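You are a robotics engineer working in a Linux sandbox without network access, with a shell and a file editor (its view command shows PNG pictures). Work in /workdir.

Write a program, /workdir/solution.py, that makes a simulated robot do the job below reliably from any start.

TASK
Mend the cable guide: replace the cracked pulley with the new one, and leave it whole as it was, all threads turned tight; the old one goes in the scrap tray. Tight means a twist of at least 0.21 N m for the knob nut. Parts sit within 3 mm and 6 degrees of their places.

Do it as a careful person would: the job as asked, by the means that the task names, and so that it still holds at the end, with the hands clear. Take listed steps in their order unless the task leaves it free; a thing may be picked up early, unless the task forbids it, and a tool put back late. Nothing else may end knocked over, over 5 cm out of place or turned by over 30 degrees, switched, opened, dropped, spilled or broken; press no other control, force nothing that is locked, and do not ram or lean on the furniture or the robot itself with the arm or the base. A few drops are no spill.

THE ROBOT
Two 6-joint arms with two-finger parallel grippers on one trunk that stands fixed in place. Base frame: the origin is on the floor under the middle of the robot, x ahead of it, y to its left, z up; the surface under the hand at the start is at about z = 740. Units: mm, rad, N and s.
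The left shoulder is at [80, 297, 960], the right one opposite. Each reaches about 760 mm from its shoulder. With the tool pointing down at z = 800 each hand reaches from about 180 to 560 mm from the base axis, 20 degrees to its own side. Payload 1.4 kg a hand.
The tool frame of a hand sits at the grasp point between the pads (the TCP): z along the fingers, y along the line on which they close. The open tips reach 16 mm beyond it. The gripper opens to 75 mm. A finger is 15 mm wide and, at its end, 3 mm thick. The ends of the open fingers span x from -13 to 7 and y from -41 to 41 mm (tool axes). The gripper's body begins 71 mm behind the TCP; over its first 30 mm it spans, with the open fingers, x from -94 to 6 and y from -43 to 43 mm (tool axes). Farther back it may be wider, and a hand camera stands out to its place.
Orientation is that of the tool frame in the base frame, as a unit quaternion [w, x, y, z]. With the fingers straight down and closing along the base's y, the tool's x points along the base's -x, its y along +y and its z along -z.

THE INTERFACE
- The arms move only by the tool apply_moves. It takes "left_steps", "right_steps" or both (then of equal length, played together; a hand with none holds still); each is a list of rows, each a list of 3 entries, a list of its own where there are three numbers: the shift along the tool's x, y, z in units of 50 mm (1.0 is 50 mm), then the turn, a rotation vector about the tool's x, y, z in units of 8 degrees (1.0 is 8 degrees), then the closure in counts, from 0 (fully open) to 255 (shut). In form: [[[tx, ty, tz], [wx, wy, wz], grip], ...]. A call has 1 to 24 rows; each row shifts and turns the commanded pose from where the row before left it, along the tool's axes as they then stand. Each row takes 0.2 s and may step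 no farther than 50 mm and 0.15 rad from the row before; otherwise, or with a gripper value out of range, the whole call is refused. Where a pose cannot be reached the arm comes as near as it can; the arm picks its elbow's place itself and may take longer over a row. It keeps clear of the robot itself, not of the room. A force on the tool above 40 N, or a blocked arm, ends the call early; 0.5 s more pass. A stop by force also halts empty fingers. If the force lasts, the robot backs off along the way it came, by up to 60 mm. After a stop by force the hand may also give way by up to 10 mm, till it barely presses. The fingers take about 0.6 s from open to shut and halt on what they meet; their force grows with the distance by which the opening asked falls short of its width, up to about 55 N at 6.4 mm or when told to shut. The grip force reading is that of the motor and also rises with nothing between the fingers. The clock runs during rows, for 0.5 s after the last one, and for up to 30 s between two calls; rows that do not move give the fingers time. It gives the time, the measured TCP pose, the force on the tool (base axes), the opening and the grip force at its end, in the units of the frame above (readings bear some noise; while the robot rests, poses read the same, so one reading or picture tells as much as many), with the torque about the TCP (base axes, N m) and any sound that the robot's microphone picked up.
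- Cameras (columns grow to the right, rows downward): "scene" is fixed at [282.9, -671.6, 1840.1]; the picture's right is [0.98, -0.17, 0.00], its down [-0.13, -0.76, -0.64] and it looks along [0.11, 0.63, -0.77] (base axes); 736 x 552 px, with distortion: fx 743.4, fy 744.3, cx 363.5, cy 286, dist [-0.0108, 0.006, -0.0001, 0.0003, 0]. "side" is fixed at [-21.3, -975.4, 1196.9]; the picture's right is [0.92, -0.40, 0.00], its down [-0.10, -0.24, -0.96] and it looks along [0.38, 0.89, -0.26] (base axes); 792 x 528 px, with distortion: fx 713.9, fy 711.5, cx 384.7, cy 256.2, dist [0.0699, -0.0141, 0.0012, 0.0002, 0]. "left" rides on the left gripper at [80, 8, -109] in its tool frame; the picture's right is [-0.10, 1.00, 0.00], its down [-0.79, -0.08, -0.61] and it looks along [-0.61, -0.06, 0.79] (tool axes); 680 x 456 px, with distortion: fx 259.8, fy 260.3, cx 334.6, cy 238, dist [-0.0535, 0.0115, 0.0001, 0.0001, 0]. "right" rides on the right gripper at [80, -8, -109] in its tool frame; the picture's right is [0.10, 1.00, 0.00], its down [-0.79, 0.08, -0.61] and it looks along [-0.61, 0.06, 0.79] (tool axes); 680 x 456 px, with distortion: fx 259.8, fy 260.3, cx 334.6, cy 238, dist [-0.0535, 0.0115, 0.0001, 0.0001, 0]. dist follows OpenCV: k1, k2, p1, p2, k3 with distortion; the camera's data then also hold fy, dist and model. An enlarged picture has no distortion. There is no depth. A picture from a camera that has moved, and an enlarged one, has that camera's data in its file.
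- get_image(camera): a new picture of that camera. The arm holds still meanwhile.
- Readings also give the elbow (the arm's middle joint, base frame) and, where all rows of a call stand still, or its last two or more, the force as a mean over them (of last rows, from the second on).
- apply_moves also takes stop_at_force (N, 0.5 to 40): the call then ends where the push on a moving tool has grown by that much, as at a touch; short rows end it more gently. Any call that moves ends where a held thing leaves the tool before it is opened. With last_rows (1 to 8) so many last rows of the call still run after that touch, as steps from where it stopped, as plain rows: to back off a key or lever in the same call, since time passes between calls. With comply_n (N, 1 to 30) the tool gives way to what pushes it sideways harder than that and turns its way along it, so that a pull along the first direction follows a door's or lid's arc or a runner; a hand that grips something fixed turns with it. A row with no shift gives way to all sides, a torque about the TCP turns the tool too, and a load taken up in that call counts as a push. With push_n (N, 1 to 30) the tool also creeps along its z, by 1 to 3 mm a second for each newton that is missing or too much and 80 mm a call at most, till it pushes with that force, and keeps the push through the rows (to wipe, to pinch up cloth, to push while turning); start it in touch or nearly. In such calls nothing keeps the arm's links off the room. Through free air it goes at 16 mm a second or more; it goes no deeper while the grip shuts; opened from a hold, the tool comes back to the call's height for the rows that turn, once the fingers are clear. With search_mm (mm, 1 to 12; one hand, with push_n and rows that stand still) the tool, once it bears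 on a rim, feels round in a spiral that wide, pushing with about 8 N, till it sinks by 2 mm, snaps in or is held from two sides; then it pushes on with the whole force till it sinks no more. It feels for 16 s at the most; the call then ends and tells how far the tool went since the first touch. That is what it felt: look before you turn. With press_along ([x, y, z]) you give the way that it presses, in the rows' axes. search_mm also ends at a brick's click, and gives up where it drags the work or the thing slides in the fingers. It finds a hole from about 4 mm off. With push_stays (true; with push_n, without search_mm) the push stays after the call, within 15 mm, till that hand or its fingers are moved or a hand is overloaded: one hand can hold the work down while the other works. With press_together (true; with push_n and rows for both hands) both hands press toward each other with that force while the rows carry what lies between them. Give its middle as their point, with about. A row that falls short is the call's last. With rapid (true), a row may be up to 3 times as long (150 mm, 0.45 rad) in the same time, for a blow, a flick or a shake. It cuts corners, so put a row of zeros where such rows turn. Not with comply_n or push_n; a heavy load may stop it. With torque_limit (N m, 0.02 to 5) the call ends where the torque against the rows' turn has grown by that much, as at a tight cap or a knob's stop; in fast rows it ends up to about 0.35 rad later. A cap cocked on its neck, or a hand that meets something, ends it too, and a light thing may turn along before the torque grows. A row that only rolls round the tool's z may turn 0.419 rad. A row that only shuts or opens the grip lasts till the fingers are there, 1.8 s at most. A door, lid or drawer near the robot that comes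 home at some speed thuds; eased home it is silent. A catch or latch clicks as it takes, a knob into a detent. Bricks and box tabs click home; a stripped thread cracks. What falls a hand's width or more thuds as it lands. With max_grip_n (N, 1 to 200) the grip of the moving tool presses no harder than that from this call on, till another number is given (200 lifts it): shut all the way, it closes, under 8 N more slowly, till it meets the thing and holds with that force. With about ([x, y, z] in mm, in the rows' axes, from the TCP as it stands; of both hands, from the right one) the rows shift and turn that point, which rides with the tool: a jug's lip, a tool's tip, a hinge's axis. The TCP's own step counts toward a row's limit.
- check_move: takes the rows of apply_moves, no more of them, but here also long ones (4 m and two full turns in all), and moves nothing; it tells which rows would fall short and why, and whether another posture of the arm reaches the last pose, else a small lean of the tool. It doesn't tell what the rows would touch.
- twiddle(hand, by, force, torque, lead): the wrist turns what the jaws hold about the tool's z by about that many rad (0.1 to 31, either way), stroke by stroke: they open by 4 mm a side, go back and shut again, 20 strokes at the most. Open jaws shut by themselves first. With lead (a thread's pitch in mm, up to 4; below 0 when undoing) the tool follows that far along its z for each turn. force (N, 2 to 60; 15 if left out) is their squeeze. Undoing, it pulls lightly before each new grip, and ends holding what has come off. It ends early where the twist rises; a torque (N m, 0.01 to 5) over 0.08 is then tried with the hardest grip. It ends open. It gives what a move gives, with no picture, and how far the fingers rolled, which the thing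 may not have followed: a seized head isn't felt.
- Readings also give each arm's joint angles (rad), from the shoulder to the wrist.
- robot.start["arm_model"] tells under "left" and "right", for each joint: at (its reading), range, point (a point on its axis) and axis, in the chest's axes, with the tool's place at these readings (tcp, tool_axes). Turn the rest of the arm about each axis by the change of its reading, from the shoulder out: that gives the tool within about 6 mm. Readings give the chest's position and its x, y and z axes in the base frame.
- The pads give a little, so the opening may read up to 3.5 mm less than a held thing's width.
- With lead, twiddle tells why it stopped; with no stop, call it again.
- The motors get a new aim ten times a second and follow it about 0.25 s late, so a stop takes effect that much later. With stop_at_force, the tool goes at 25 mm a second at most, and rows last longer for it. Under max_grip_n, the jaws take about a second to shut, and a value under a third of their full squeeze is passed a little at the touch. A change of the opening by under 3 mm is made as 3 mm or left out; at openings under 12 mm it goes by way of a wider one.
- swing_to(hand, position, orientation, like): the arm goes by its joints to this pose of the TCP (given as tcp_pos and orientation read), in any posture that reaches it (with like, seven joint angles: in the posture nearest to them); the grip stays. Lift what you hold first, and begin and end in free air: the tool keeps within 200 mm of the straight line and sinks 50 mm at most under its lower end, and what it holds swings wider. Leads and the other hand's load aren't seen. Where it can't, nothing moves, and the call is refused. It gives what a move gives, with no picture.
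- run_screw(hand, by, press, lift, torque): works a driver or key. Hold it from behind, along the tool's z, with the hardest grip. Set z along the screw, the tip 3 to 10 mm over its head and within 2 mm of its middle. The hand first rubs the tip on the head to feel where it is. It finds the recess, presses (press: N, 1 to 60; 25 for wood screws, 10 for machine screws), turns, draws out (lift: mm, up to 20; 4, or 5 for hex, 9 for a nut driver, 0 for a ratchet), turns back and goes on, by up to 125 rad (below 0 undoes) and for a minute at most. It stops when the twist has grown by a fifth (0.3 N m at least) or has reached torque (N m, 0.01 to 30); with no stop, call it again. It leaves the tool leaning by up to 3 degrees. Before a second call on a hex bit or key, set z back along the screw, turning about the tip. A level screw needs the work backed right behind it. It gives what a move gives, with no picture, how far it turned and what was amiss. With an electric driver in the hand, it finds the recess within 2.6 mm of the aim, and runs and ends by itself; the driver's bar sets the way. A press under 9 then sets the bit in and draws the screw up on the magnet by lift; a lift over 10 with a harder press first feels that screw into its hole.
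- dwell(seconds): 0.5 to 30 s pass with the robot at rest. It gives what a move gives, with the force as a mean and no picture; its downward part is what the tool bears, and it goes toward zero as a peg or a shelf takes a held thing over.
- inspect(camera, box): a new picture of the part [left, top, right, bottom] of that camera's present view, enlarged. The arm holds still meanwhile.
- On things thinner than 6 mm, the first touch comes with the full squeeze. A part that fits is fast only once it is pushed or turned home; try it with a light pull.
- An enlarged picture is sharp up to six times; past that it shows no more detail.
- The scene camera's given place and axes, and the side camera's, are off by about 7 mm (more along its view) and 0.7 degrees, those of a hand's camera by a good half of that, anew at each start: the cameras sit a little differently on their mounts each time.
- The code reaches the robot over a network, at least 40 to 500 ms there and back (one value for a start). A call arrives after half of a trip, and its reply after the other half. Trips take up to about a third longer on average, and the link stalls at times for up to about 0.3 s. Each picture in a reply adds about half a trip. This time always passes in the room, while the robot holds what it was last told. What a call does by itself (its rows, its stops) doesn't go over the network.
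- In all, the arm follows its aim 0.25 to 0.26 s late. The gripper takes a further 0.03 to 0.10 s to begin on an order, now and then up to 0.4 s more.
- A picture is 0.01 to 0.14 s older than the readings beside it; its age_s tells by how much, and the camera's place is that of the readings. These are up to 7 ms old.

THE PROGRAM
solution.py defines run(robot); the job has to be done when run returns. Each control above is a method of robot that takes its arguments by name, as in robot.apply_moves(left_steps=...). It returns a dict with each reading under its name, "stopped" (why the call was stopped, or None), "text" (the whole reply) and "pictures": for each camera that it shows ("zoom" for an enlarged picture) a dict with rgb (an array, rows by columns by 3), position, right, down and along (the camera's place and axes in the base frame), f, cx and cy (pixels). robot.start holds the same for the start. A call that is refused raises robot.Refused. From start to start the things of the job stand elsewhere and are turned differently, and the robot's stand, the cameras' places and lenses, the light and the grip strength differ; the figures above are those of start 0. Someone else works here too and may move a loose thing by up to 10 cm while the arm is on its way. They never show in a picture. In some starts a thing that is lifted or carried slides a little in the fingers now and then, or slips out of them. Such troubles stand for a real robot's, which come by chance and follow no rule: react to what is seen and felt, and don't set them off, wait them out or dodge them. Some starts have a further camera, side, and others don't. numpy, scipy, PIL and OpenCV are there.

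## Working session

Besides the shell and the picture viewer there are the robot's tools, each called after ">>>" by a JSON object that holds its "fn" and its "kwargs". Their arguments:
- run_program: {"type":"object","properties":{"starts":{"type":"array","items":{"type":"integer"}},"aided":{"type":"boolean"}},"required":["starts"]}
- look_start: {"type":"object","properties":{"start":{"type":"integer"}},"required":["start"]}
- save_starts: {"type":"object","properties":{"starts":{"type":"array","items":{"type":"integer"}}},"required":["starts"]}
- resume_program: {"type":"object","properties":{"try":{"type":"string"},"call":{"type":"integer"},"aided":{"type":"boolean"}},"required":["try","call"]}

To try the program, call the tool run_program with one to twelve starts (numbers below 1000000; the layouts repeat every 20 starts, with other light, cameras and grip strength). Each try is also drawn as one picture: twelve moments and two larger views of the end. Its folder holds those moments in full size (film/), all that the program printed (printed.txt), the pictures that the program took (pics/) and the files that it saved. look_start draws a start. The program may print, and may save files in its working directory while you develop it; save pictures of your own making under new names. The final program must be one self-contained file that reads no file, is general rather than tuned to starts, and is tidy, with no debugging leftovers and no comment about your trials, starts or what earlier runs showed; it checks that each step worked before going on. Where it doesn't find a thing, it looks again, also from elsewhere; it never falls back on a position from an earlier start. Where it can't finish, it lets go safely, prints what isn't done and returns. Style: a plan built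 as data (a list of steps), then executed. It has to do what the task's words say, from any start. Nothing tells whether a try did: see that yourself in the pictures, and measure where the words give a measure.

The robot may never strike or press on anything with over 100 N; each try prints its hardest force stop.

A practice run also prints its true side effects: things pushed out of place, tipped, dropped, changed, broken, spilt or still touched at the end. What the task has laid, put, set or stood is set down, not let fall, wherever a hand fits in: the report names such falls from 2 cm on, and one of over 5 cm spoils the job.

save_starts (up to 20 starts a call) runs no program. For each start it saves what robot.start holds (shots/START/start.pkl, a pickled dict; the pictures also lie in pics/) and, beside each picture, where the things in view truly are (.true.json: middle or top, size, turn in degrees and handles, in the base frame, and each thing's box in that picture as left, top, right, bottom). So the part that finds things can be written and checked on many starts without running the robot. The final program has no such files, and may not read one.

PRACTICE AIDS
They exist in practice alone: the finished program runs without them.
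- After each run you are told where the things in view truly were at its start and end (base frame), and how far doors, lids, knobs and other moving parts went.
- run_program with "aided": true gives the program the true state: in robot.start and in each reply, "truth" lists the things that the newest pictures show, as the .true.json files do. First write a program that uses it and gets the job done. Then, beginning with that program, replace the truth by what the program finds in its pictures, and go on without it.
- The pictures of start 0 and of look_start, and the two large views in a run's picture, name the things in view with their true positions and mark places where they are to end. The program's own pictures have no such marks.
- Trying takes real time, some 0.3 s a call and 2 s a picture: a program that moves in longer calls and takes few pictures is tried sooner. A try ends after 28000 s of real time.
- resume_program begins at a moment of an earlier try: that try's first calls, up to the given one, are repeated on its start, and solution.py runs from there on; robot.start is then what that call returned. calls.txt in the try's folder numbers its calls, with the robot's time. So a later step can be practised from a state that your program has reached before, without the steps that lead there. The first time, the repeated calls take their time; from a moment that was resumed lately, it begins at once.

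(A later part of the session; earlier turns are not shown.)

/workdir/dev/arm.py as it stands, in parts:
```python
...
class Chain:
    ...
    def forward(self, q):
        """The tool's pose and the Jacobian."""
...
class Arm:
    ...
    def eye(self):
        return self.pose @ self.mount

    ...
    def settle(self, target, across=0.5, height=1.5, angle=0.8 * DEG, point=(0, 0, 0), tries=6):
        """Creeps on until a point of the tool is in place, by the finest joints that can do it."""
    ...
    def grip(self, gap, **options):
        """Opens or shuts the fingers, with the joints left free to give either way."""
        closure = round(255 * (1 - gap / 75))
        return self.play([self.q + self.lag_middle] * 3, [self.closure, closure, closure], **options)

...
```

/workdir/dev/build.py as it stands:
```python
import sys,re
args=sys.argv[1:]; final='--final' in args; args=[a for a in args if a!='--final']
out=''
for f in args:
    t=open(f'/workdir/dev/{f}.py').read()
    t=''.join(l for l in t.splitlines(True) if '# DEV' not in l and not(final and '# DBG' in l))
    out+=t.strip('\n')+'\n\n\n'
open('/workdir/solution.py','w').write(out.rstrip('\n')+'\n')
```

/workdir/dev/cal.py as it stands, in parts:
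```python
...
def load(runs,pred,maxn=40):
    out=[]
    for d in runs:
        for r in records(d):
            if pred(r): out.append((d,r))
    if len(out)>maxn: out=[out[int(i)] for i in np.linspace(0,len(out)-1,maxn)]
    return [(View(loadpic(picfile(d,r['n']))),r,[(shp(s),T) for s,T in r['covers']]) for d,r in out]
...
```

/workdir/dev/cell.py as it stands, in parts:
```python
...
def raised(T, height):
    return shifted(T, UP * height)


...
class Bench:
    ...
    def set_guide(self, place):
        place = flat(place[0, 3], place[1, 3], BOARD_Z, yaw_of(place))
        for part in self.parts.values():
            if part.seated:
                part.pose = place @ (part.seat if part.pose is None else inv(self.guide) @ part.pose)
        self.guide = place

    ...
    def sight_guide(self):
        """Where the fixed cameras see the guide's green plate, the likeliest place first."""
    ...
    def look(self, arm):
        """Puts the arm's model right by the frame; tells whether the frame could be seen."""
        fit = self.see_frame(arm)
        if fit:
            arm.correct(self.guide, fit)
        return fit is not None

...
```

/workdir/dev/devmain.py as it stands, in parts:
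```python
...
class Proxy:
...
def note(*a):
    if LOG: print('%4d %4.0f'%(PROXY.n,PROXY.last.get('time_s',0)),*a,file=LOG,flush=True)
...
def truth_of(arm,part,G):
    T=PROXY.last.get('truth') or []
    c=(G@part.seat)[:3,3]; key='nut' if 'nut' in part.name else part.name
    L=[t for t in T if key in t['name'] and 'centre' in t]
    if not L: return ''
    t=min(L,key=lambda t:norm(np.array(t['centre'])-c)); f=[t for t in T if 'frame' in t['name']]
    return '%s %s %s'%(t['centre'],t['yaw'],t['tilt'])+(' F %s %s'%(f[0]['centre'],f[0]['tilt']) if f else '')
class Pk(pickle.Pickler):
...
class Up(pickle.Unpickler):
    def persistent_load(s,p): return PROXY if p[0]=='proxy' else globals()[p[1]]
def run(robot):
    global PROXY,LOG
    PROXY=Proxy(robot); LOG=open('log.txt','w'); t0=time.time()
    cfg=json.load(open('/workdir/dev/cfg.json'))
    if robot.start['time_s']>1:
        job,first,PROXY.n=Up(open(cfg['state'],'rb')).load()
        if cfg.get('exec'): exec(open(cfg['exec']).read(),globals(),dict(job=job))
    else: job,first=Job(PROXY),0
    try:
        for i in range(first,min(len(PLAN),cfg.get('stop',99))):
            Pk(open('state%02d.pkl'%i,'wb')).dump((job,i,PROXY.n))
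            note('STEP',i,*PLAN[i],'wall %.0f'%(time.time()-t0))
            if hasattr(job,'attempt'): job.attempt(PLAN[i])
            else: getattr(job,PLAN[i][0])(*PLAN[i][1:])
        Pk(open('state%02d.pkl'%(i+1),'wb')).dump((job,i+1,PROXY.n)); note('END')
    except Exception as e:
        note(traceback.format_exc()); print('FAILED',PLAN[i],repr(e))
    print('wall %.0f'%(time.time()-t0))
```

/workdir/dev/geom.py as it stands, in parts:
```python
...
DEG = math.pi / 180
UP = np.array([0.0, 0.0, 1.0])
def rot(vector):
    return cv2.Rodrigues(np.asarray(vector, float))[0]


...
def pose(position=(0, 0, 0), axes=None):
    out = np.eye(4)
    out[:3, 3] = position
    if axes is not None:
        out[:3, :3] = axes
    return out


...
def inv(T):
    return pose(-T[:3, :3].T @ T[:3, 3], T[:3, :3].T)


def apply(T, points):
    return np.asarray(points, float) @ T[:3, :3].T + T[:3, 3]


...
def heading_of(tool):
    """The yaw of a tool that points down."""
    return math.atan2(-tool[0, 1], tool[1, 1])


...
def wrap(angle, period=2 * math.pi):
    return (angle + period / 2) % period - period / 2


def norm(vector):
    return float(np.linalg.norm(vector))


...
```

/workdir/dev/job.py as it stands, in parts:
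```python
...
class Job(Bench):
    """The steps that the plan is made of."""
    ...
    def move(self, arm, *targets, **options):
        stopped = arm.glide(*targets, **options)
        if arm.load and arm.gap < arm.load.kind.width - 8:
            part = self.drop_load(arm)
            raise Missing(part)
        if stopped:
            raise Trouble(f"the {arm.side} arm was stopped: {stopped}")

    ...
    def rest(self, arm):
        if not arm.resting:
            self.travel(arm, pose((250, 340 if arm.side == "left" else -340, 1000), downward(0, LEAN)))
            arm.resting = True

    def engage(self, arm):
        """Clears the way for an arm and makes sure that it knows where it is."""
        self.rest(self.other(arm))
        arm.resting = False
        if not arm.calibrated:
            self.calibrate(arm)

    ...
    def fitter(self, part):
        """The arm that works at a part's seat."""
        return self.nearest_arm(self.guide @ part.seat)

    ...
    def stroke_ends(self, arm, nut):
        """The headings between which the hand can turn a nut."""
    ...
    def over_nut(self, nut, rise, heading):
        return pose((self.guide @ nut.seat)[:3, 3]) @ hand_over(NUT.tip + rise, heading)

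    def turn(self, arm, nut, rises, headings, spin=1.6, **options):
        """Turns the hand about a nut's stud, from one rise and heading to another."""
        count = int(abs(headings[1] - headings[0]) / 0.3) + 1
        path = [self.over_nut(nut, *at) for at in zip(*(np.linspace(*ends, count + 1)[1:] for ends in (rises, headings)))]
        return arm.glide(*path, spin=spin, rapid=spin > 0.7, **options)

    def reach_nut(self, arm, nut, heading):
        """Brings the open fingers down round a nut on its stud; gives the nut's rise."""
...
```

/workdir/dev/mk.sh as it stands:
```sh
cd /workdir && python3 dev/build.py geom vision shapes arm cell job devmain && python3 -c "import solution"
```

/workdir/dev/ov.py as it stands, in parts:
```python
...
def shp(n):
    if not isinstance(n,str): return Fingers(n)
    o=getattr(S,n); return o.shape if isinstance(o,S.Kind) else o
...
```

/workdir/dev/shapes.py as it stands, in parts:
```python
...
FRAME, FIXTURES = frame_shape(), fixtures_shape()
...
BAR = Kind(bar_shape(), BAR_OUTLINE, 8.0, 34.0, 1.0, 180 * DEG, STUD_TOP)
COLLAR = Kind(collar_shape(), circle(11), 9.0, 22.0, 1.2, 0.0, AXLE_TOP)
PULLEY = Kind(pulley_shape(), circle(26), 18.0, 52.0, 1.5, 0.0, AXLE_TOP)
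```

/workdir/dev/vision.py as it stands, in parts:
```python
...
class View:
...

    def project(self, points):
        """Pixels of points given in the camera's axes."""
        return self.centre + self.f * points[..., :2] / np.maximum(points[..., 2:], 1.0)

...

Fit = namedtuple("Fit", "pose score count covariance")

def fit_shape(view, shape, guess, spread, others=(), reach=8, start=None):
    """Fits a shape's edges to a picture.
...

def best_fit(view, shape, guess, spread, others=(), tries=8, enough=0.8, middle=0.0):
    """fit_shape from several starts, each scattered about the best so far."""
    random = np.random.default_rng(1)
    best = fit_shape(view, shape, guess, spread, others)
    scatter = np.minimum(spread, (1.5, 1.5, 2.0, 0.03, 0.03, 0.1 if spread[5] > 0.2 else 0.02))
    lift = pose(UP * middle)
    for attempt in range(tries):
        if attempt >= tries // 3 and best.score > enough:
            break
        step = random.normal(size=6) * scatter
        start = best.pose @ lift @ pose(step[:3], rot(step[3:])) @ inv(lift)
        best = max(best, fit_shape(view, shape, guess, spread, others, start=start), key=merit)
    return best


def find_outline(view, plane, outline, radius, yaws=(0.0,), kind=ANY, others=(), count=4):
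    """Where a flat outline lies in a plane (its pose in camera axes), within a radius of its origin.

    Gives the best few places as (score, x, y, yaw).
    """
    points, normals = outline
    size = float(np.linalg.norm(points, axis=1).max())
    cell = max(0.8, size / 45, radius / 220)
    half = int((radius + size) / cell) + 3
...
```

```bash
cd /workdir/dev; cat ov.py cal.py t9.py t10.py dbg.py mont.py
```

```text
# usage: ov.py run_dir n1 n2 ...  -> overlay montage in pics/a.png
import sys; sys.path.insert(0,'/workdir/dev')
from dbg import *
import shapes as S
def shp(n):
    if not isinstance(n,str): return Fingers(n)
    o=getattr(S,n); return o.shape if isinstance(o,S.Kind) else o
def records(d):
    R=[]
    with open(f'{d}/records.pkl','rb') as f:
        try:
            while 1: R.append(pickle.load(f))
        except EOFError: pass
    return R
def picfile(d,n,_c={}):
    if d not in _c:
        fs=sorted(glob.glob(f'{d}/pics/*_zoom.png'),key=lambda f:int(os.path.basename(f).split('_')[0]))
        ns=[int(l.split()[0]) for l in open(f'{d}/calls.txt') if l.split()[-1:]==['inspect']]
        _c[d]=dict(zip(ns[::-1],fs[::-1]))
    return _c[d][n]
if __name__=='__main__':
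    ims=[]
    for n in sys.argv[1:]:
        if '_' in n: d='/workdir/runs/'+n; R=records(d); continue
        r=[r for r in R if r['n']==int(n)][0]
        v=View(loadpic(picfile(d,r['n'])))
        im=overlay(v,[(shp(r['shape']),r['pose'])]+[(shp(s),T) for s,T in r['covers'] if s not in('FIXTURES','SHOULDERS')],s=1,col=[(0,0,255)]+[(255,255,0)]*5)
        im=cv2.resize(im,(680,456)); cv2.putText(im,'%s %s %.2f %d'%(n,r['tag'],r['score'],r['count']),(5,18),0,.6,(0,255,255),2); ims.append(im)
    c=3 if len(ims)>4 else 2
    while len(ims)%c: ims.append(ims[0]*0)
    cv2.imwrite('/workdir/pics/a.png',np.vstack([np.hstack(ims[i:i+c]) for i in range(0,len(ims),c)]))
from ov import *
from shapes import *
def load(runs,pred,maxn=40):
    out=[]
    for d in runs:
        for r in records(d):
            if pred(r): out.append((d,r))
    if len(out)>maxn: out=[out[int(i)] for i in np.linspace(0,len(out)-1,maxn)]
    return [(View(loadpic(picfile(d,r['n']))),r,[(shp(s),T) for s,T in r['covers']]) for d,r in out]
def tune(make,p,data,spread,steps=(0.4,0.2,0.1),names=None,fixed=()):
    poses=[r['pose'] for v,r,c in data]
    def ev(p,keep=False):
        sh=make(**p); sc=[]
        for i,(v,r,c) in enumerate(data):
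            f=fit_shape(v,sh,r['pose'],spread,c,start=poses[i],reach=5)
            if keep: poses[i]=f.pose
            sc.append(f.score)
        return np.mean(sc)
    best=ev(p,True); print('start %.3f'%best,flush=True)
    for st in steps:
        for k in p:
            if k in fixed: continue
            for sg in(1,-1):
                moved=False
                while 1:
                    q=dict(p); q[k]=round(q[k]+sg*st,2); s=ev(q)
                    if s>best+5e-4: p,best,moved=q,ev(q,True),True
                    else: break
                if moved: break
        print(st,'%.3f'%best,p,flush=True)
    return p,poses
from cal import *
runs=glob.glob('runs/011_*')
def pul(r1,z1,rb,zb,z2,z3,z4):
    s=Shape().rim(circle(r1,2.),z1).rim(circle(rb,1.),zb).rim(circle(26,4.),z2,side=1).rim(circle(26,3.),z3,side=1).rim(circle(26,3.),z4,side=1)
    return s.block(25.9,25.9,25.9,13,17).block(25.9,25.9,25.9,1,5).block(20,20,20,5,13)
D=load(runs,lambda r:r['tag']=='new pulley' and r['score']>0.4)
p,poses=tune(pul,dict(r1=26,z1=17.3,rb=5.25,zb=17.4,z2=12.5,z3=5.5,z4=0.6),D,[8,8,10,.25,.25,.01],fixed=('r1','z1'))
def nut(a,b,c,z1,z2,a2,rb,zb):
    s=Shape().rim(star_outline((a,b,c)),z1).rim(star_outline((a2,b,c)),z2,side=1).rim(circle(rb,1.),zb)
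    return s.block(11.5,11.5,11.5,6.5,15.5)
D=load(runs,lambda r:'nut' in r['tag'],24)
p,poses=tune(nut,dict(a=13.9,b=1.9,c=0.,z1=16,z2=6,a2=13.9,rb=4.4,zb=16),D,[2,2,3,.03,.03,.1],fixed=('a','z1'),steps=(.3,.15,.07))
from cal import *
runs=glob.glob('runs/011_*')
def nut(a=13.9,b=1.9,z1=15.6,z2=6.2,rb=4.48,zb=15.9):
    s=Shape().rim(star_outline((a,b)),z1).rim(star_outline((a,b)),z2,side=1).rim(circle(rb,1.),zb)
    return s.block(11.5,11.5,11.5,6.5,15.3)
D=load(runs,lambda r:r['tag'] in('left nut','right nut'),100)
for a in (13.7,13.8,13.9,14.0):
    out=[]
    for v,r,c in D:
        F=c[0][1]; rel=inv(F)@r['pose']
        if rel[2,3]<40 or 47<rel[2,3]<52.2: continue
        f=best_fit(v,nut(a),r['pose'],[3,3,4,.01,.01,.1],c,middle=16); rel=inv(F)@f.pose
        e=rel[:3,3]-(0,56*np.sign(rel[1,3]),46 if rel[2,3]<49 else 54)
        eye=inv(F)[:3,3]-rel[:3,3]; u=np.r_[eye[:2]/norm(eye[:2]),0]
        out.append([rel[2,3]>49,e@u,e@np.cross(UP,u),e[2],f.score])
    out=np.array(out); print(a,'tight',out[out[:,0]==0,1:].mean(0),out[out[:,0]==0,1:].std(0),'loose',out[out[:,0]==1,1:].mean(0),out[out[:,0]==1,1:].std(0),len(out))
# frame model
def frame(px,py,pz,cz,cw,cx,cy,sr,sz,ar,az,pr):
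    shape = Shape().rim(box_outline(px,py,7,2.5), pz, kind=GREEN).block(38, 80, 7, 0, 7.5)
    for sign in (1, -1):
        stud = (0, sign * STUD_Y)
        shape.pillar(pr, 8, 37.5, stud).rim(circle(pr), 8, stud, 1).rim(circle(7.8), 38, stud)
        shape.pillar(4, 38, STUD_TOP - 1.5, stud).rim(circle(sr, 0.7), sz, stud)
        for half, at in (((cw, 64), (sign * cx, 0)), ((24.5, cw), (0, sign * cy))):
            points, normals = box_outline(*half, 0, 4.0)
            outer = normals @ at > -1
            shape.rim((points[outer], normals[outer]), cz, at).block(*half, 0, 0, cz, at)
    return shape.pillar(5, 10, AXLE_TOP - 1.5).rim(circle(ar, 0.7), az)
D=load(runs,lambda r:r['tag']=='frame',40)
tune(frame,dict(px=37.8,py=79.8,pz=8,cz=6,cw=6,cx=44.5,cy=86.5,sr=3.1,sz=64,ar=3.9,az=48.5,pr=8),D,[4,4,4,.02,.02,.02],fixed=('sz','cw','pr'),steps=(.3,.15))
import json,sys,glob,pickle,os
sys.path.insert(0,'/workdir/dev')
from vision import *
from mont import mont
np.set_printoptions(precision=2,suppress=True,linewidth=200)
def loadpic(f):
    j=json.load(open(f[:-4]+'.json')); j['rgb']=cv2.imread(f)[:,:,::-1]; return j
def overlay(view,items,s=2,col=[(0,0,255),(255,255,0),(255,0,255),(0,255,255),(255,0,0),(0,255,0)]):
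    im=cv2.resize(view.rgb[:,:,::-1],None,fx=s,fy=s,interpolation=cv2.INTER_CUBIC)
    for i,(sh,T) in enumerate(items):
        p,px,ac,k=visible_edges(view,sh,T,[o for j,o in enumerate(items) if j!=i])
        for u in px: cv2.circle(im,tuple(np.rint(((u+0.5)*s-0.5)*16).astype(int).tolist()),16,col[i%6],-1,cv2.LINE_AA,4)
    return im
def rectify(view,T,z,x0,x1,y0,y1,res):
    xs=np.arange(x0,x1,res); ys=np.arange(y0,y1,res)
    P=np.stack([*np.meshgrid(xs,ys,indexing='ij'),np.full((len(xs),len(ys)),z)],-1)
    return view.sample(view.project(apply(T,P)))
import cv2,sys,numpy as np
def mont(ims,out,cols=3,w=600,labels=None):
    o=[]
    for i,im in enumerate(ims):
        if isinstance(im,str): lab=im.split('/')[-1]; im=cv2.imread(im)
        else: lab=str(i) if labels is None else str(labels[i])
        h=int(w*0.6706); s=min(w/im.shape[1],h/im.shape[0])
        im=cv2.resize(im,None,fx=s,fy=s,interpolation=cv2.INTER_AREA if s<1 else cv2.INTER_CUBIC)
        c=np.zeros((h,w,3),np.uint8); c[:min(h,im.shape[0]),:min(w,im.shape[1])]=im[:h,:w]
        cv2.putText(c,lab,(5,18),0,0.6,(0,255,255),2); o.append(c)
    while len(o)%cols: o.append(0*o[0])
    cv2.imwrite(out,np.vstack([np.hstack(o[i:i+cols]) for i in range(0,len(o),cols)]))
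if __name__=='__main__':
    mont(sys.argv[4:],sys.argv[1],int(sys.argv[2]),int(sys.argv[3]))
```

```bash
cd /workdir/dev; python3 - <<'E'
import re
t=open('vision.py').read()
t=t.replace('''    def project(self, points):
        """Pixels of points given in the camera's axes."""''','''    def reduced(self, f):
        """The same picture with fewer pixels, at a focal length of f if that is shorter."""
        if f > 0.8 * self.f:
            return self
        view, scale = copy.copy(self), f / self.f
        small = cv2.resize(self.rgb, None, fx=scale, fy=scale, interpolation=cv2.INTER_AREA)
        view.f, view.centre, view.rgb = f, (self.centre + 0.5) * scale - 0.5, small
        view.smooth = cv2.GaussianBlur(small.astype(np.float32), (0, 0), 0.6)
        view.usable = cv2.resize(self.usable, small.shape[1::-1], interpolation=cv2.INTER_NEAREST)
        return view

    def project(self, points):
        """Pixels of points given in the camera's axes."""''')
old=t[t.index('def best_fit'):t.index('def find_outline')]
new='''def best_fit(view, shape, guess, spread, others=(), tries=8, enough=0.8, middle=0.0):
    """fit_shape from several starts, each scattered about the best so far, and from coarse to fine."""
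    random = np.random.default_rng(1)
    distance = norm(apply(guess, UP * middle))
    coarse, fine = view.reduced(COARSE * distance), view.reduced(FINE * distance)
    scatter = np.minimum(spread, (1.5, 1.5, 2.0, 0.03, 0.03, 0.1 if spread[5] > 0.2 else 0.02))
    lift = pose(UP * middle)
    best = fit_shape(fine, shape, guess, spread, others)
    start = guess
    for attempt in range(tries):
        if attempt % 2 == 0 and coarse is not view:
            start = fit_shape(coarse, shape, guess, spread, others, start=start).pose
        best = max(best, fit_shape(fine, shape, guess, spread, others, start=start), key=merit)
        if attempt >= tries // 3 and best.score > enough:
            break
        step = random.normal(size=6) * scatter
        start = best.pose @ lift @ pose(step[:3], rot(step[3:])) @ inv(lift)
    return best


'''
t=t.replace(old,new).replace('Fit = namedtuple','COARSE, FINE = 2.0, 5.0  # pixels to the millimetre\nFit = namedtuple')
open('vision.py','w').write(t)
g=open('geom.py').read()
if 'import copy' not in g: open('geom.py','w').write('import copy\n'+g)
E
cat > t11.py <<'E'
from cal import *
import vision,time
runs=glob.glob('/workdir/runs/012_*')
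rng=np.random.default_rng(0)
for tag,sp,mid in (('held new pulley',[1.5,1.5,.8,.015,.015,.02],18),('held cracked pulley',[1.5,1.5,.8,.015,.015,.02],18),('held collar',[1.5,1.5,.8,.015,.015,.02],9),('held cover bar',[1.5,1.5,.8,.015,.015,.02],8),('held left nut',[1.5,1.5,.8,.015,.015,.3],16)):
    D=load(runs,lambda r:r['tag']==tag,8)
    for v,r,c in D:
        sh=shp(r['shape']); out=[]; t0=time.time()
        for k in range(8):
            g=r['pose']@pose(rng.normal(size=3)*(1.5,1.5,.8),rot(rng.normal(size=3)*.012))
            f=best_fit(v,sh,g,np.array(sp)*2,c,tries=9,middle=mid)
            out.append(np.r_[f.score,(inv(r['pose'])@f.pose)[:3,3]])
        out=np.array(out); print(tag,r['n'],'%.2f'%r['score'],'px/mm %.1f'%(v.f/norm(r['pose'][:3,3])),out[:,0],np.median(out[:,1:],0),out[:,1:].std(0),'%.2f s'%((time.time()-t0)/8))
E
python3 t11.py
```

```text
held new pulley 294 0.78 px/mm 6.5 [0.82 0.81 0.82 0.82 0.82 0.82 0.82 0.82] [-0.02  0.    0.02] [0.04 0.01 0.03] 0.04 s
held new pulley 297 0.65 px/mm 6.5 [0.69 0.69 0.69 0.69 0.69 0.68 0.69 0.69] [ 0.   -0.02 -0.01] [0.04 0.01 0.03] 0.08 s
held new pulley 316 0.25 px/mm 6.7 [0.83 0.83 0.83 0.83 0.83 0.83 0.83 0.83] [-0.03  1.47  1.65] [0.01 0.04 0.04] 0.04 s
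held cracked pulley 272 0.72 px/mm 5.8 [0.72 0.73 0.72 0.75 0.72 0.72 0.74 0.73] [-0.03 -0.04  0.05] [0.03 0.05 0.05] 0.08 s
held cracked pulley 278 0.72 px/mm 5.8 [0.74 0.73 0.75 0.72 0.74 0.74 0.74 0.74] [-0.   -0.01  0.  ] [0.01 0.02 0.02] 0.08 s
held cracked pulley 244 0.64 px/mm 6.1 [0.67 0.67 0.67 0.67 0.66 0.66 0.67 0.66] [ 0.01  0.02 -0.02] [0.03 0.04 0.03] 0.08 s
held cracked pulley 251 0.66 px/mm 6.1 [0.7  0.7  0.69 0.69 0.69 0.7  0.69 0.69] [-0.04 -0.03  0.03] [0.01 0.01 0.01] 0.08 s
held collar 251 0.56 px/mm 9.9 [0.65 0.65 0.65 0.66 0.66 0.66 0.66 0.65] [ 0.    0.02 -0.02] [0.14 0.12 0.16] 0.07 s
held collar 254 0.69 px/mm 10.0 [0.82 0.81 0.82 0.81 0.81 0.81 0.81 0.81] [-0.05 -0.03  0.05] [0.16 0.1  0.17] 0.03 s
held collar 218 0.67 px/mm 10.2 [0.73 0.71 0.72 0.72 0.73 0.72 0.71 0.71] [ 0.04 -0.04 -0.06] [0.17 0.08 0.17] 0.07 s
held collar 221 0.68 px/mm 10.2 [0.77 0.76 0.75 0.76 0.76 0.77 0.76 0.75] [-0.05 -0.02  0.01] [0.15 0.06 0.14] 0.06 s
held cover bar 229 0.72 px/mm 2.9 [0.71 0.71 0.71 0.72 0.71 0.71 0.72 0.72] [-0.02 -0.03 -0.05] [0.02 0.02 0.02] 0.09 s
held cover bar 231 0.62 px/mm 3.0 [0.64 0.64 0.63 0.64 0.63 0.63 0.63 0.64] [-0.03  0.32 -0.3 ] [0.04 0.1  0.1 ] 0.09 s
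held cover bar 234 0.66 px/mm 3.0 [0.68 0.68 0.68 0.68 0.69 0.68 0.67 0.68] [-0.04  0.25 -0.24] [0.02 0.06 0.06] 0.09 s
held cover bar 216 0.61 px/mm 2.9 [0.61 0.61 0.61 0.61 0.61 0.61 0.61 0.61] [-0.05  0.01 -0.01] [0.01 0.01 0.02] 0.09 s
held cover bar 200 0.69 px/mm 3.0 [0.69 0.68 0.69 0.69 0.69 0.68 0.69 0.68] [-0.03 -0.09 -0.04] [0.02 0.04 0.03] 0.13 s
held cover bar 203 0.69 px/mm 3.0 [0.68 0.69 0.69 0.69 0.69 0.69 0.69 0.69] [-0.02 -0.01 -0.01] [0.01 0.03 0.04] 0.14 s
held left nut 80 0.32 px/mm 7.8 [0.72 0.73 0.74 0.73 0.73 0.73 0.74 0.71] [-1.18  0.75  0.9 ] [0.21 0.04 0.17] 0.11 s
held left nut 102 0.79 px/mm 7.9 [0.87 0.87 0.87 0.87 0.87 0.87 0.87 0.87] [-0.01 -0.07  0.03] [0.09 0.06 0.09] 0.05 s
held left nut 101 0.75 px/mm 8.3 [0.86 0.86 0.86 0.86 0.86 0.86 0.86 0.86] [-0.04 -0.07  0.08] [0.06 0.04 0.06] 0.05 s
held left nut 74 0.60 px/mm 8.1 [0.69 0.69 0.69 0.69 0.7  0.69 0.69 0.69] [-0.2  -0.51  0.44] [0.06 0.15 0.13] 0.10 s
held left nut 101 0.70 px/mm 7.7 [0.78 0.78 0.78 0.76 0.77 0.78 0.76 0.78] [-0.12 -0.17  0.18] [0.09 0.13 0.12] 0.11 s
held left nut 101 0.35 px/mm 9.1 [0.82 0.83 0.82 0.81 0.82 0.81 0.83 0.82] [-0.53 -1.97  1.46] [0.03 0.15 0.12] 0.05 s
held left nut 72 0.71 px/mm 9.1 [0.78 0.78 0.78 0.78 0.78 0.78 0.78 0.79] [-0.   -0.16  0.15] [0.02 0.11 0.08] 0.11 s
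held left nut 103 0.69 px/mm 8.0 [0.79 0.8  0.79 0.78 0.79 0.79 0.78 0.8 ] [ 0.05  0.15 -0.13] [0.04 0.14 0.12] 0.10 s
```

```bash
cd /workdir/dev; cat > t12.py <<'E'
from cal import *
runs=glob.glob('/workdir/runs/012_*')+glob.glob('/workdir/runs/011_*')
def names(r): return [s for s,T in r['covers']]
def seated(r,kind,z):
    F=r['pose']
    for s,T in r['covers']:
        if s==kind and norm((inv(F)@T)[:3,3]-(0,0,z))<1: return True
    return False
ims=[]
for kind,z,above,zab,K in(('COLLAR',28,'BAR',38,COLLAR),('PULLEY',10,'COLLAR',28,PULLEY),('BAR',38,'xx',0,BAR)):
    D=load(runs,lambda r:r['tag']=='frame' and r['score']>.6 and seated(r,kind,z) and not seated(r,above,zab),14)
    for v,r,c in D:
        F=r['pose']; cov=[(FRAME,F)]+[(s,T) for s,T in c if not(s is K.shape and norm((inv(F)@T)[:3,3]-(0,0,z))<1)]
        g=F@pose((0,0,z)); f=best_fit(v,K.shape,g,[3,3,3,.01,.01,.01],cov,middle=K.height)
        e=(inv(g)@f.pose)[:3,3]; eye=inv(g)[:3,3]; u=np.r_[eye[:2]/norm(eye[:2]),0]
        print(kind,r['n'],'%.2f %d'%f[1:3],'px/mm %.1f'%(v.f/norm(g[:3,3])),'elev %.0f'%(math.asin(eye[2]/norm(eye))/DEG),np.array([e@u,e@np.cross(UP,u),e[2]]),'lateral at true height %.2f'%(e@u-e[2]*norm(eye[:2])/(eye[2]-K.height)))
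E
python3 t12.py
```

```text
COLLAR 233 0.77 92 px/mm 1.9 elev 40 [-0.12  0.31  0.11] lateral at true height -0.26
COLLAR 242 0.82 91 px/mm 2.1 elev 57 [-0.63  0.34 -0.37] lateral at true height -0.37
COLLAR 244 0.86 90 px/mm 2.2 elev 50 [-0.46  0.36 -0.23] lateral at true height -0.26
COLLAR 202 0.73 104 px/mm 1.9 elev 38 [ 0.28  0.35 -0.08] lateral at true height 0.39
COLLAR 211 0.77 91 px/mm 2.2 elev 57 [-0.24  0.09 -1.17] lateral at true height 0.58
COLLAR 213 0.83 90 px/mm 2.4 elev 50 [-0.    0.08 -0.54] lateral at true height 0.49
PULLEY 253 0.81 122 px/mm 2.4 elev 29 [0.49 0.51 0.16] lateral at true height 0.16
PULLEY 262 0.75 131 px/mm 1.9 elev 57 [0.17 0.3  0.17] lateral at true height 0.04
PULLEY 264 0.65 125 px/mm 2.0 elev 51 [-0.    0.32 -0.15] lateral at true height 0.14
PULLEY 220 0.74 123 px/mm 2.1 elev 44 [ 0.26 -0.19 -0.28] lateral at true height 0.60
PULLEY 230 0.66 134 px/mm 1.3 elev 57 [-0.77 -0.48 -1.37] lateral at true height 0.20
PULLEY 232 0.76 126 px/mm 2.2 elev 46 [-0.15 -0.02 -0.21] lateral at true height 0.07
PULLEY 234 0.75 133 px/mm 2.6 elev 49 [-0.24 -0.39 -0.77] lateral at true height 0.49
PULLEY 237 0.74 128 px/mm 2.3 elev 53 [-0.2  -0.13 -0.25] lateral at true height 0.02
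PULLEY 239 0.73 127 px/mm 2.2 elev 44 [-0.23 -0.16 -0.28] lateral at true height 0.11
BAR 7 0.87 157 px/mm 1.6 elev 61 [ 0.11  0.05 -0.12] lateral at true height 0.18
BAR 121 0.86 155 px/mm 2.5 elev 66 [-0.31  0.24 -1.05] lateral at true height 0.17
BAR 20 0.87 159 px/mm 1.5 elev 55 [-0.01 -0.05 -0.62] lateral at true height 0.44
BAR 155 0.85 142 px/mm 2.6 elev 64 [ 0.12 -0.81 -0.74] lateral at true height 0.51
BAR 41 0.73 129 px/mm 2.3 elev 41 [ 0.17 -0.3   0.1 ] lateral at true height 0.04
BAR 171 0.90 149 px/mm 2.5 elev 64 [ 0.   -0.84 -0.26] lateral at true height 0.14
BAR 73 0.89 83 px/mm 2.5 elev 68 [-0.63  0.07 -2.33] lateral at true height 0.38
BAR 7 0.92 154 px/mm 1.7 elev 63 [-0.   -0.17 -0.56] lateral at true height 0.30
BAR 132 0.72 189 px/mm 2.5 elev 59 [ 0.11 -0.84 -0.39] lateral at true height 0.36
BAR 56 0.83 84 px/mm 2.2 elev 38 [-0.57 -0.11 -0.93] lateral at true height 0.70
BAR 23 0.87 104 px/mm 2.1 elev 45 [-0.47 -0.16 -0.91] lateral at true height 0.47
BAR 23 0.81 145 px/mm 2.2 elev 50 [-0.3  -0.18 -0.31] lateral at true height -0.02
BAR 167 0.85 133 px/mm 2.0 elev 55 [-0.71 -0.05 -1.06] lateral at true height 0.06
BAR 319 0.85 172 px/mm 2.6 elev 62 [ 0.21 -0.94 -0.67] lateral at true height 0.59
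```

```bash
cd /workdir/dev; python3 - <<'E'
t=open('devmain.py').read()
old=t[t.index('def run(robot):'):]
new='''def key_of(r): return '%.2f'%r['time_s']+str(np.round(r['left_tcp_pos'],0))+str(np.round(r['right_tcp_pos'],0))
def run(robot):
    global PROXY,LOG
    import glob
    PROXY=Proxy(robot); LOG=open('log.txt','w'); t0=time.time()
    cfg=json.load(open('/workdir/dev/cfg.json'))
    if cfg.get('exec'): exec(open(cfg['exec']).read(),globals())
    if robot.start['time_s']>1:
        here=np.r_[robot.start['left_tcp_pos'],robot.start['right_tcp_pos']]
        best=min(((norm(np.array(json.load(open(f))[0])-here),f) for pat in cfg['states'] for f in glob.glob('/workdir/runs/'+pat+'.json')))
        job,first,PROXY.n=Up(open(best[1][:-5]+'.pkl','rb')).load(); note('resumed',best)
        first=cfg.get('first',first)
    else: job,first=Job(PROXY),0
    def save(i):
        Pk(open('state%02d.pkl'%i,'wb')).dump((job,i,PROXY.n))
        json.dump([[*map(float,np.r_[job.arms[0].nominal.forward(job.arms[0].motors)[0][:3,3],job.arms[1].nominal.forward(job.arms[1].motors)[0][:3,3]])],PROXY.n],open('state%02d.json'%i,'w'))
    try:
        for i in range(first,min(len(PLAN),cfg.get('stop',99))):
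            save(i)
            note('STEP',i,*PLAN[i],'wall %.0f'%(time.time()-t0))
            if hasattr(job,'attempt'): job.attempt(PLAN[i])
            else: getattr(job,PLAN[i][0])(*PLAN[i][1:])
        save(i+1); note('END')
    except Exception as e:
        note(traceback.format_exc()); print('FAILED',PLAN[i],repr(e))
    print('wall %.0f'%(time.time()-t0))
'''
open('devmain.py','w').write(t.replace(old,new))
E
cat > e1.py <<'E'
def variant(n): return int(PROXY.start['left_tcp_pos'][0]*10)%n
def quick(self):
    for arm in self.arms: self.rest(arm)
    self.set_guide(self.sight_guide()[0])
def expA(self,name):
    nut=self.parts[name]; arm=self.fitter(nut); self.engage(arm)
    first,last=self.stroke_ends(arm,nut)
    self.reach_nut(arm,nut,first)
    def log(tag,h): note('  ',tag,'%.0f'%(h/DEG),'lag %.1f'%(wrap(heading_of(arm.pose)-h)/DEG),'gap',arm.gap,'tq',arm.torque,'F',arm.force,arm.reply[arm.side+'_grasp_force'],truth_of(arm,nut,self.guide))
    arm.grip(0,max_grip_n=200)
    h=first+20*DEG; h=first
    for k in range(8):
        self.turn(arm,nut,(0,0),(h,h+5*DEG),spin=.3,learn=False); h+=5*DEG; log('undo',h)
    self.turn(arm,nut,(0,.4),(h,first+130*DEG),spin=.6,learn=False); h=first+130*DEG; log('undo',h)
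    arm.grip(50); self.turn(arm,nut,(.4,.4),(h,last)); h=last
    self.look(arm); arm.settle(self.over_nut(nut,.4,h),1.5,1.5,2*DEG,tries=2)
    arm.grip(0,max_grip_n=200); log('grip',h)
    st=self.turn(arm,nut,(.4,0.1),(h,h-80*DEG),spin=.6,learn=False,torque_limit=.3); h-=80*DEG; log('do %s'%st,h)
    for k in range(22):
        st=self.turn(arm,nut,(0,0),(h,h-4*DEG),spin=.3,learn=False); h-=4*DEG; log('do %s'%st,h)
        if abs(arm.torque[2])>.62: break
    h=heading_of(arm.pose)
    for k in range(6):
        self.turn(arm,nut,(0,0),(h,h+5*DEG),spin=.3,learn=False); h+=5*DEG; log('undo',h)
    self.turn(arm,nut,(0,.3),(h,h+70*DEG),spin=.6,learn=False); h+=70*DEG; log('undo',h)
    for lim in(.25,.3):
        st=self.turn(arm,nut,(.3,0),(h,h-140*DEG),spin=.5,learn=False,torque_limit=lim); h=heading_of(arm.pose); log('lim %s %s'%(lim,st),h)
        self.turn(arm,nut,(0,.3),(h,h+70*DEG),spin=.6,learn=False); h+=70*DEG; log('undo',h)
    arm.grip(50); arm.grip(0,max_grip_n=10)
    for k in range(8):
        st=self.turn(arm,nut,(0,0),(h,h-15*DEG),spin=.6,learn=False); h-=15*DEG; log('weak %s'%st,h)
        if h<first-20*DEG: break
    arm.grip(50); self.move(arm,raised(arm.pose,40))
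Job.quick=quick; Job.expA=expA
PLAN=[('quick',),('expA','left nut')]
E
echo '{"exec":"/workdir/dev/e1.py"}' > cfg.json; sed -i "/if stroke == 8 and name/d" job.py; sh mk.sh
```

```text
(no output)
```

>>> {"fn": "run_program", "kwargs": {"starts": [4,15,9], "aided": true}}

```text
start 4: the program ran to its end; ended at 123 s after 63 calls; force stops 0; side effects: guide nut0 is still touched; picture: runs/013_start4/film.png
truly, at the start (base frame, mm): new pulley middle [461.0, 334.0, 762.0], turned 151.0 degrees; cover bar middle [382.0, 65.0, 795.0], turned -90.0 degrees; knob nut middle [382.0, 121.0, 807.0], turned -90.0 degrees; knob nut middle [382.0, 9.0, 807.0], turned -90.0 degrees; cracked pulley middle [382.0, 65.0, 772.0], turned -90.0 degrees; guide scrap top [422.0, -215.0, 757.0], turned -90.0 degrees; guide frame middle [382.0, 65.0, 785.0], turned -90.0 degrees; guide parts board middle [352.0, 65.0, 751.0], turned -90.0 degrees; scrap tray middle [422.0, -215.0, 768.0], turned -90.0 degrees; guide leaflet middle [595.0, 49.0, 873.0], turned -91.0 degrees
truly, at the end (base frame, mm): new pulley middle [461.0, 334.0, 762.0], turned 151.0 degrees; cover bar middle [382.0, 65.0, 795.0], turned -89.0 degrees; knob nut middle [381.0, 121.0, 807.0], turned -47.0 degrees; knob nut middle [383.0, 9.0, 807.0], turned -89.0 degrees; cracked pulley middle [382.0, 65.0, 772.0], turned -89.0 degrees; guide scrap top [422.0, -215.0, 757.0], turned -90.0 degrees; guide frame middle [382.0, 65.0, 785.0], turned -89.0 degrees; guide parts board middle [352.0, 65.0, 751.0], turned -90.0 degrees; guide leaflet middle [595.0, 49.0, 873.0], turned -91.0 degrees; scrap tray middle [422.0, -215.0, 768.0], turned -90.0 degrees
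FAILED ('expA', 'left nut') Trouble('the left arm cannot reach [376. 112. 820.]')
wall 486

start 15: the program ran to its end; ended at 131 s after 61 calls; force stops 0; side effects: guide nut0 is still touched; picture: runs/013_start15/film.png
truly, at the start (base frame, mm): new pulley middle [570.0, 256.0, 762.0], turned 66.0 degrees; cover bar middle [482.0, -35.0, 795.0], turned -90.0 degrees; knob nut middle [482.0, 21.0, 807.0], turned -90.0 degrees; knob nut middle [482.0, -91.0, 807.0], turned -90.0 degrees; cracked pulley middle [482.0, -35.0, 772.0], turned -90.0 degrees; guide scrap top [522.0, -315.0, 757.0], turned -90.0 degrees; scrap tray middle [522.0, -315.0, 768.0], turned -90.0 degrees; guide parts board middle [452.0, -35.0, 751.0], turned -90.0 degrees; guide frame middle [482.0, -35.0, 785.0], turned -90.0 degrees; guide leaflet middle [691.0, -35.0, 873.0], turned -90.0 degrees
truly, at the end (base frame, mm): new pulley middle [570.0, 256.0, 762.0], turned 66.0 degrees; cover bar middle [482.0, -36.0, 795.0], turned -90.0 degrees; knob nut middle [482.0, 21.0, 807.0], turned -28.0 degrees; knob nut middle [482.0, -91.0, 807.0], turned -90.0 degrees; cracked pulley middle [482.0, -35.0, 772.0], turned -90.0 degrees; guide scrap top [522.0, -315.0, 757.0], turned -90.0 degrees; guide frame middle [482.0, -35.0, 785.0], turned -90.0 degrees; guide parts board middle [452.0, -35.0, 751.0], turned -90.0 degrees; guide leaflet middle [691.0, -35.0, 873.0], turned -90.0 degrees; scrap tray middle [522.0, -315.0, 768.0], turned -90.0 degrees
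FAILED ('expA', 'left nut') Trouble('the left arm cannot reach [487.  24. 820.]')
wall 523

start 9: the program ran to its end; ended at 149 s after 63 calls; force stops 0; side effects: guide nut0 is still touched; picture: runs/013_start9/film.png
truly, at the start (base frame, mm): new pulley middle [352.0, 393.0, 749.0], turned -33.0 degrees; cover bar middle [332.0, 15.0, 795.0], turned -90.0 degrees; knob nut middle [332.0, 71.0, 807.0], turned -90.0 degrees; knob nut middle [332.0, -41.0, 807.0], turned -90.0 degrees; cracked pulley middle [332.0, 15.0, 772.0], turned -90.0 degrees; guide scrap top [372.0, -265.0, 757.0], turned -90.0 degrees; guide frame middle [332.0, 15.0, 785.0], turned -90.0 degrees; scrap tray middle [372.0, -265.0, 768.0], turned -90.0 degrees; guide parts board middle [302.0, 15.0, 751.0], turned -90.0 degrees; guide leaflet middle [543.0, 24.0, 873.0], turned -90.0 degrees
truly, at the end (base frame, mm): new pulley middle [352.0, 393.0, 749.0], turned -33.0 degrees; cover bar middle [332.0, 15.0, 795.0], turned -89.0 degrees; knob nut middle [331.0, 71.0, 807.0], turned -54.0 degrees; knob nut middle [333.0, -41.0, 807.0], turned -89.0 degrees; cracked pulley middle [332.0, 15.0, 772.0], turned -89.0 degrees; guide scrap top [372.0, -265.0, 757.0], turned -90.0 degrees; guide frame middle [332.0, 15.0, 785.0], turned -89.0 degrees; guide parts board middle [302.0, 15.0, 751.0], turned -90.0 degrees; guide leaflet middle [543.0, 24.0, 873.0], turned -90.0 degrees; scrap tray middle [372.0, -265.0, 768.0], turned -90.0 degrees
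FAILED ('expA', 'left nut') Trouble('the left arm cannot reach [333.  69. 820.]')
wall 530
```

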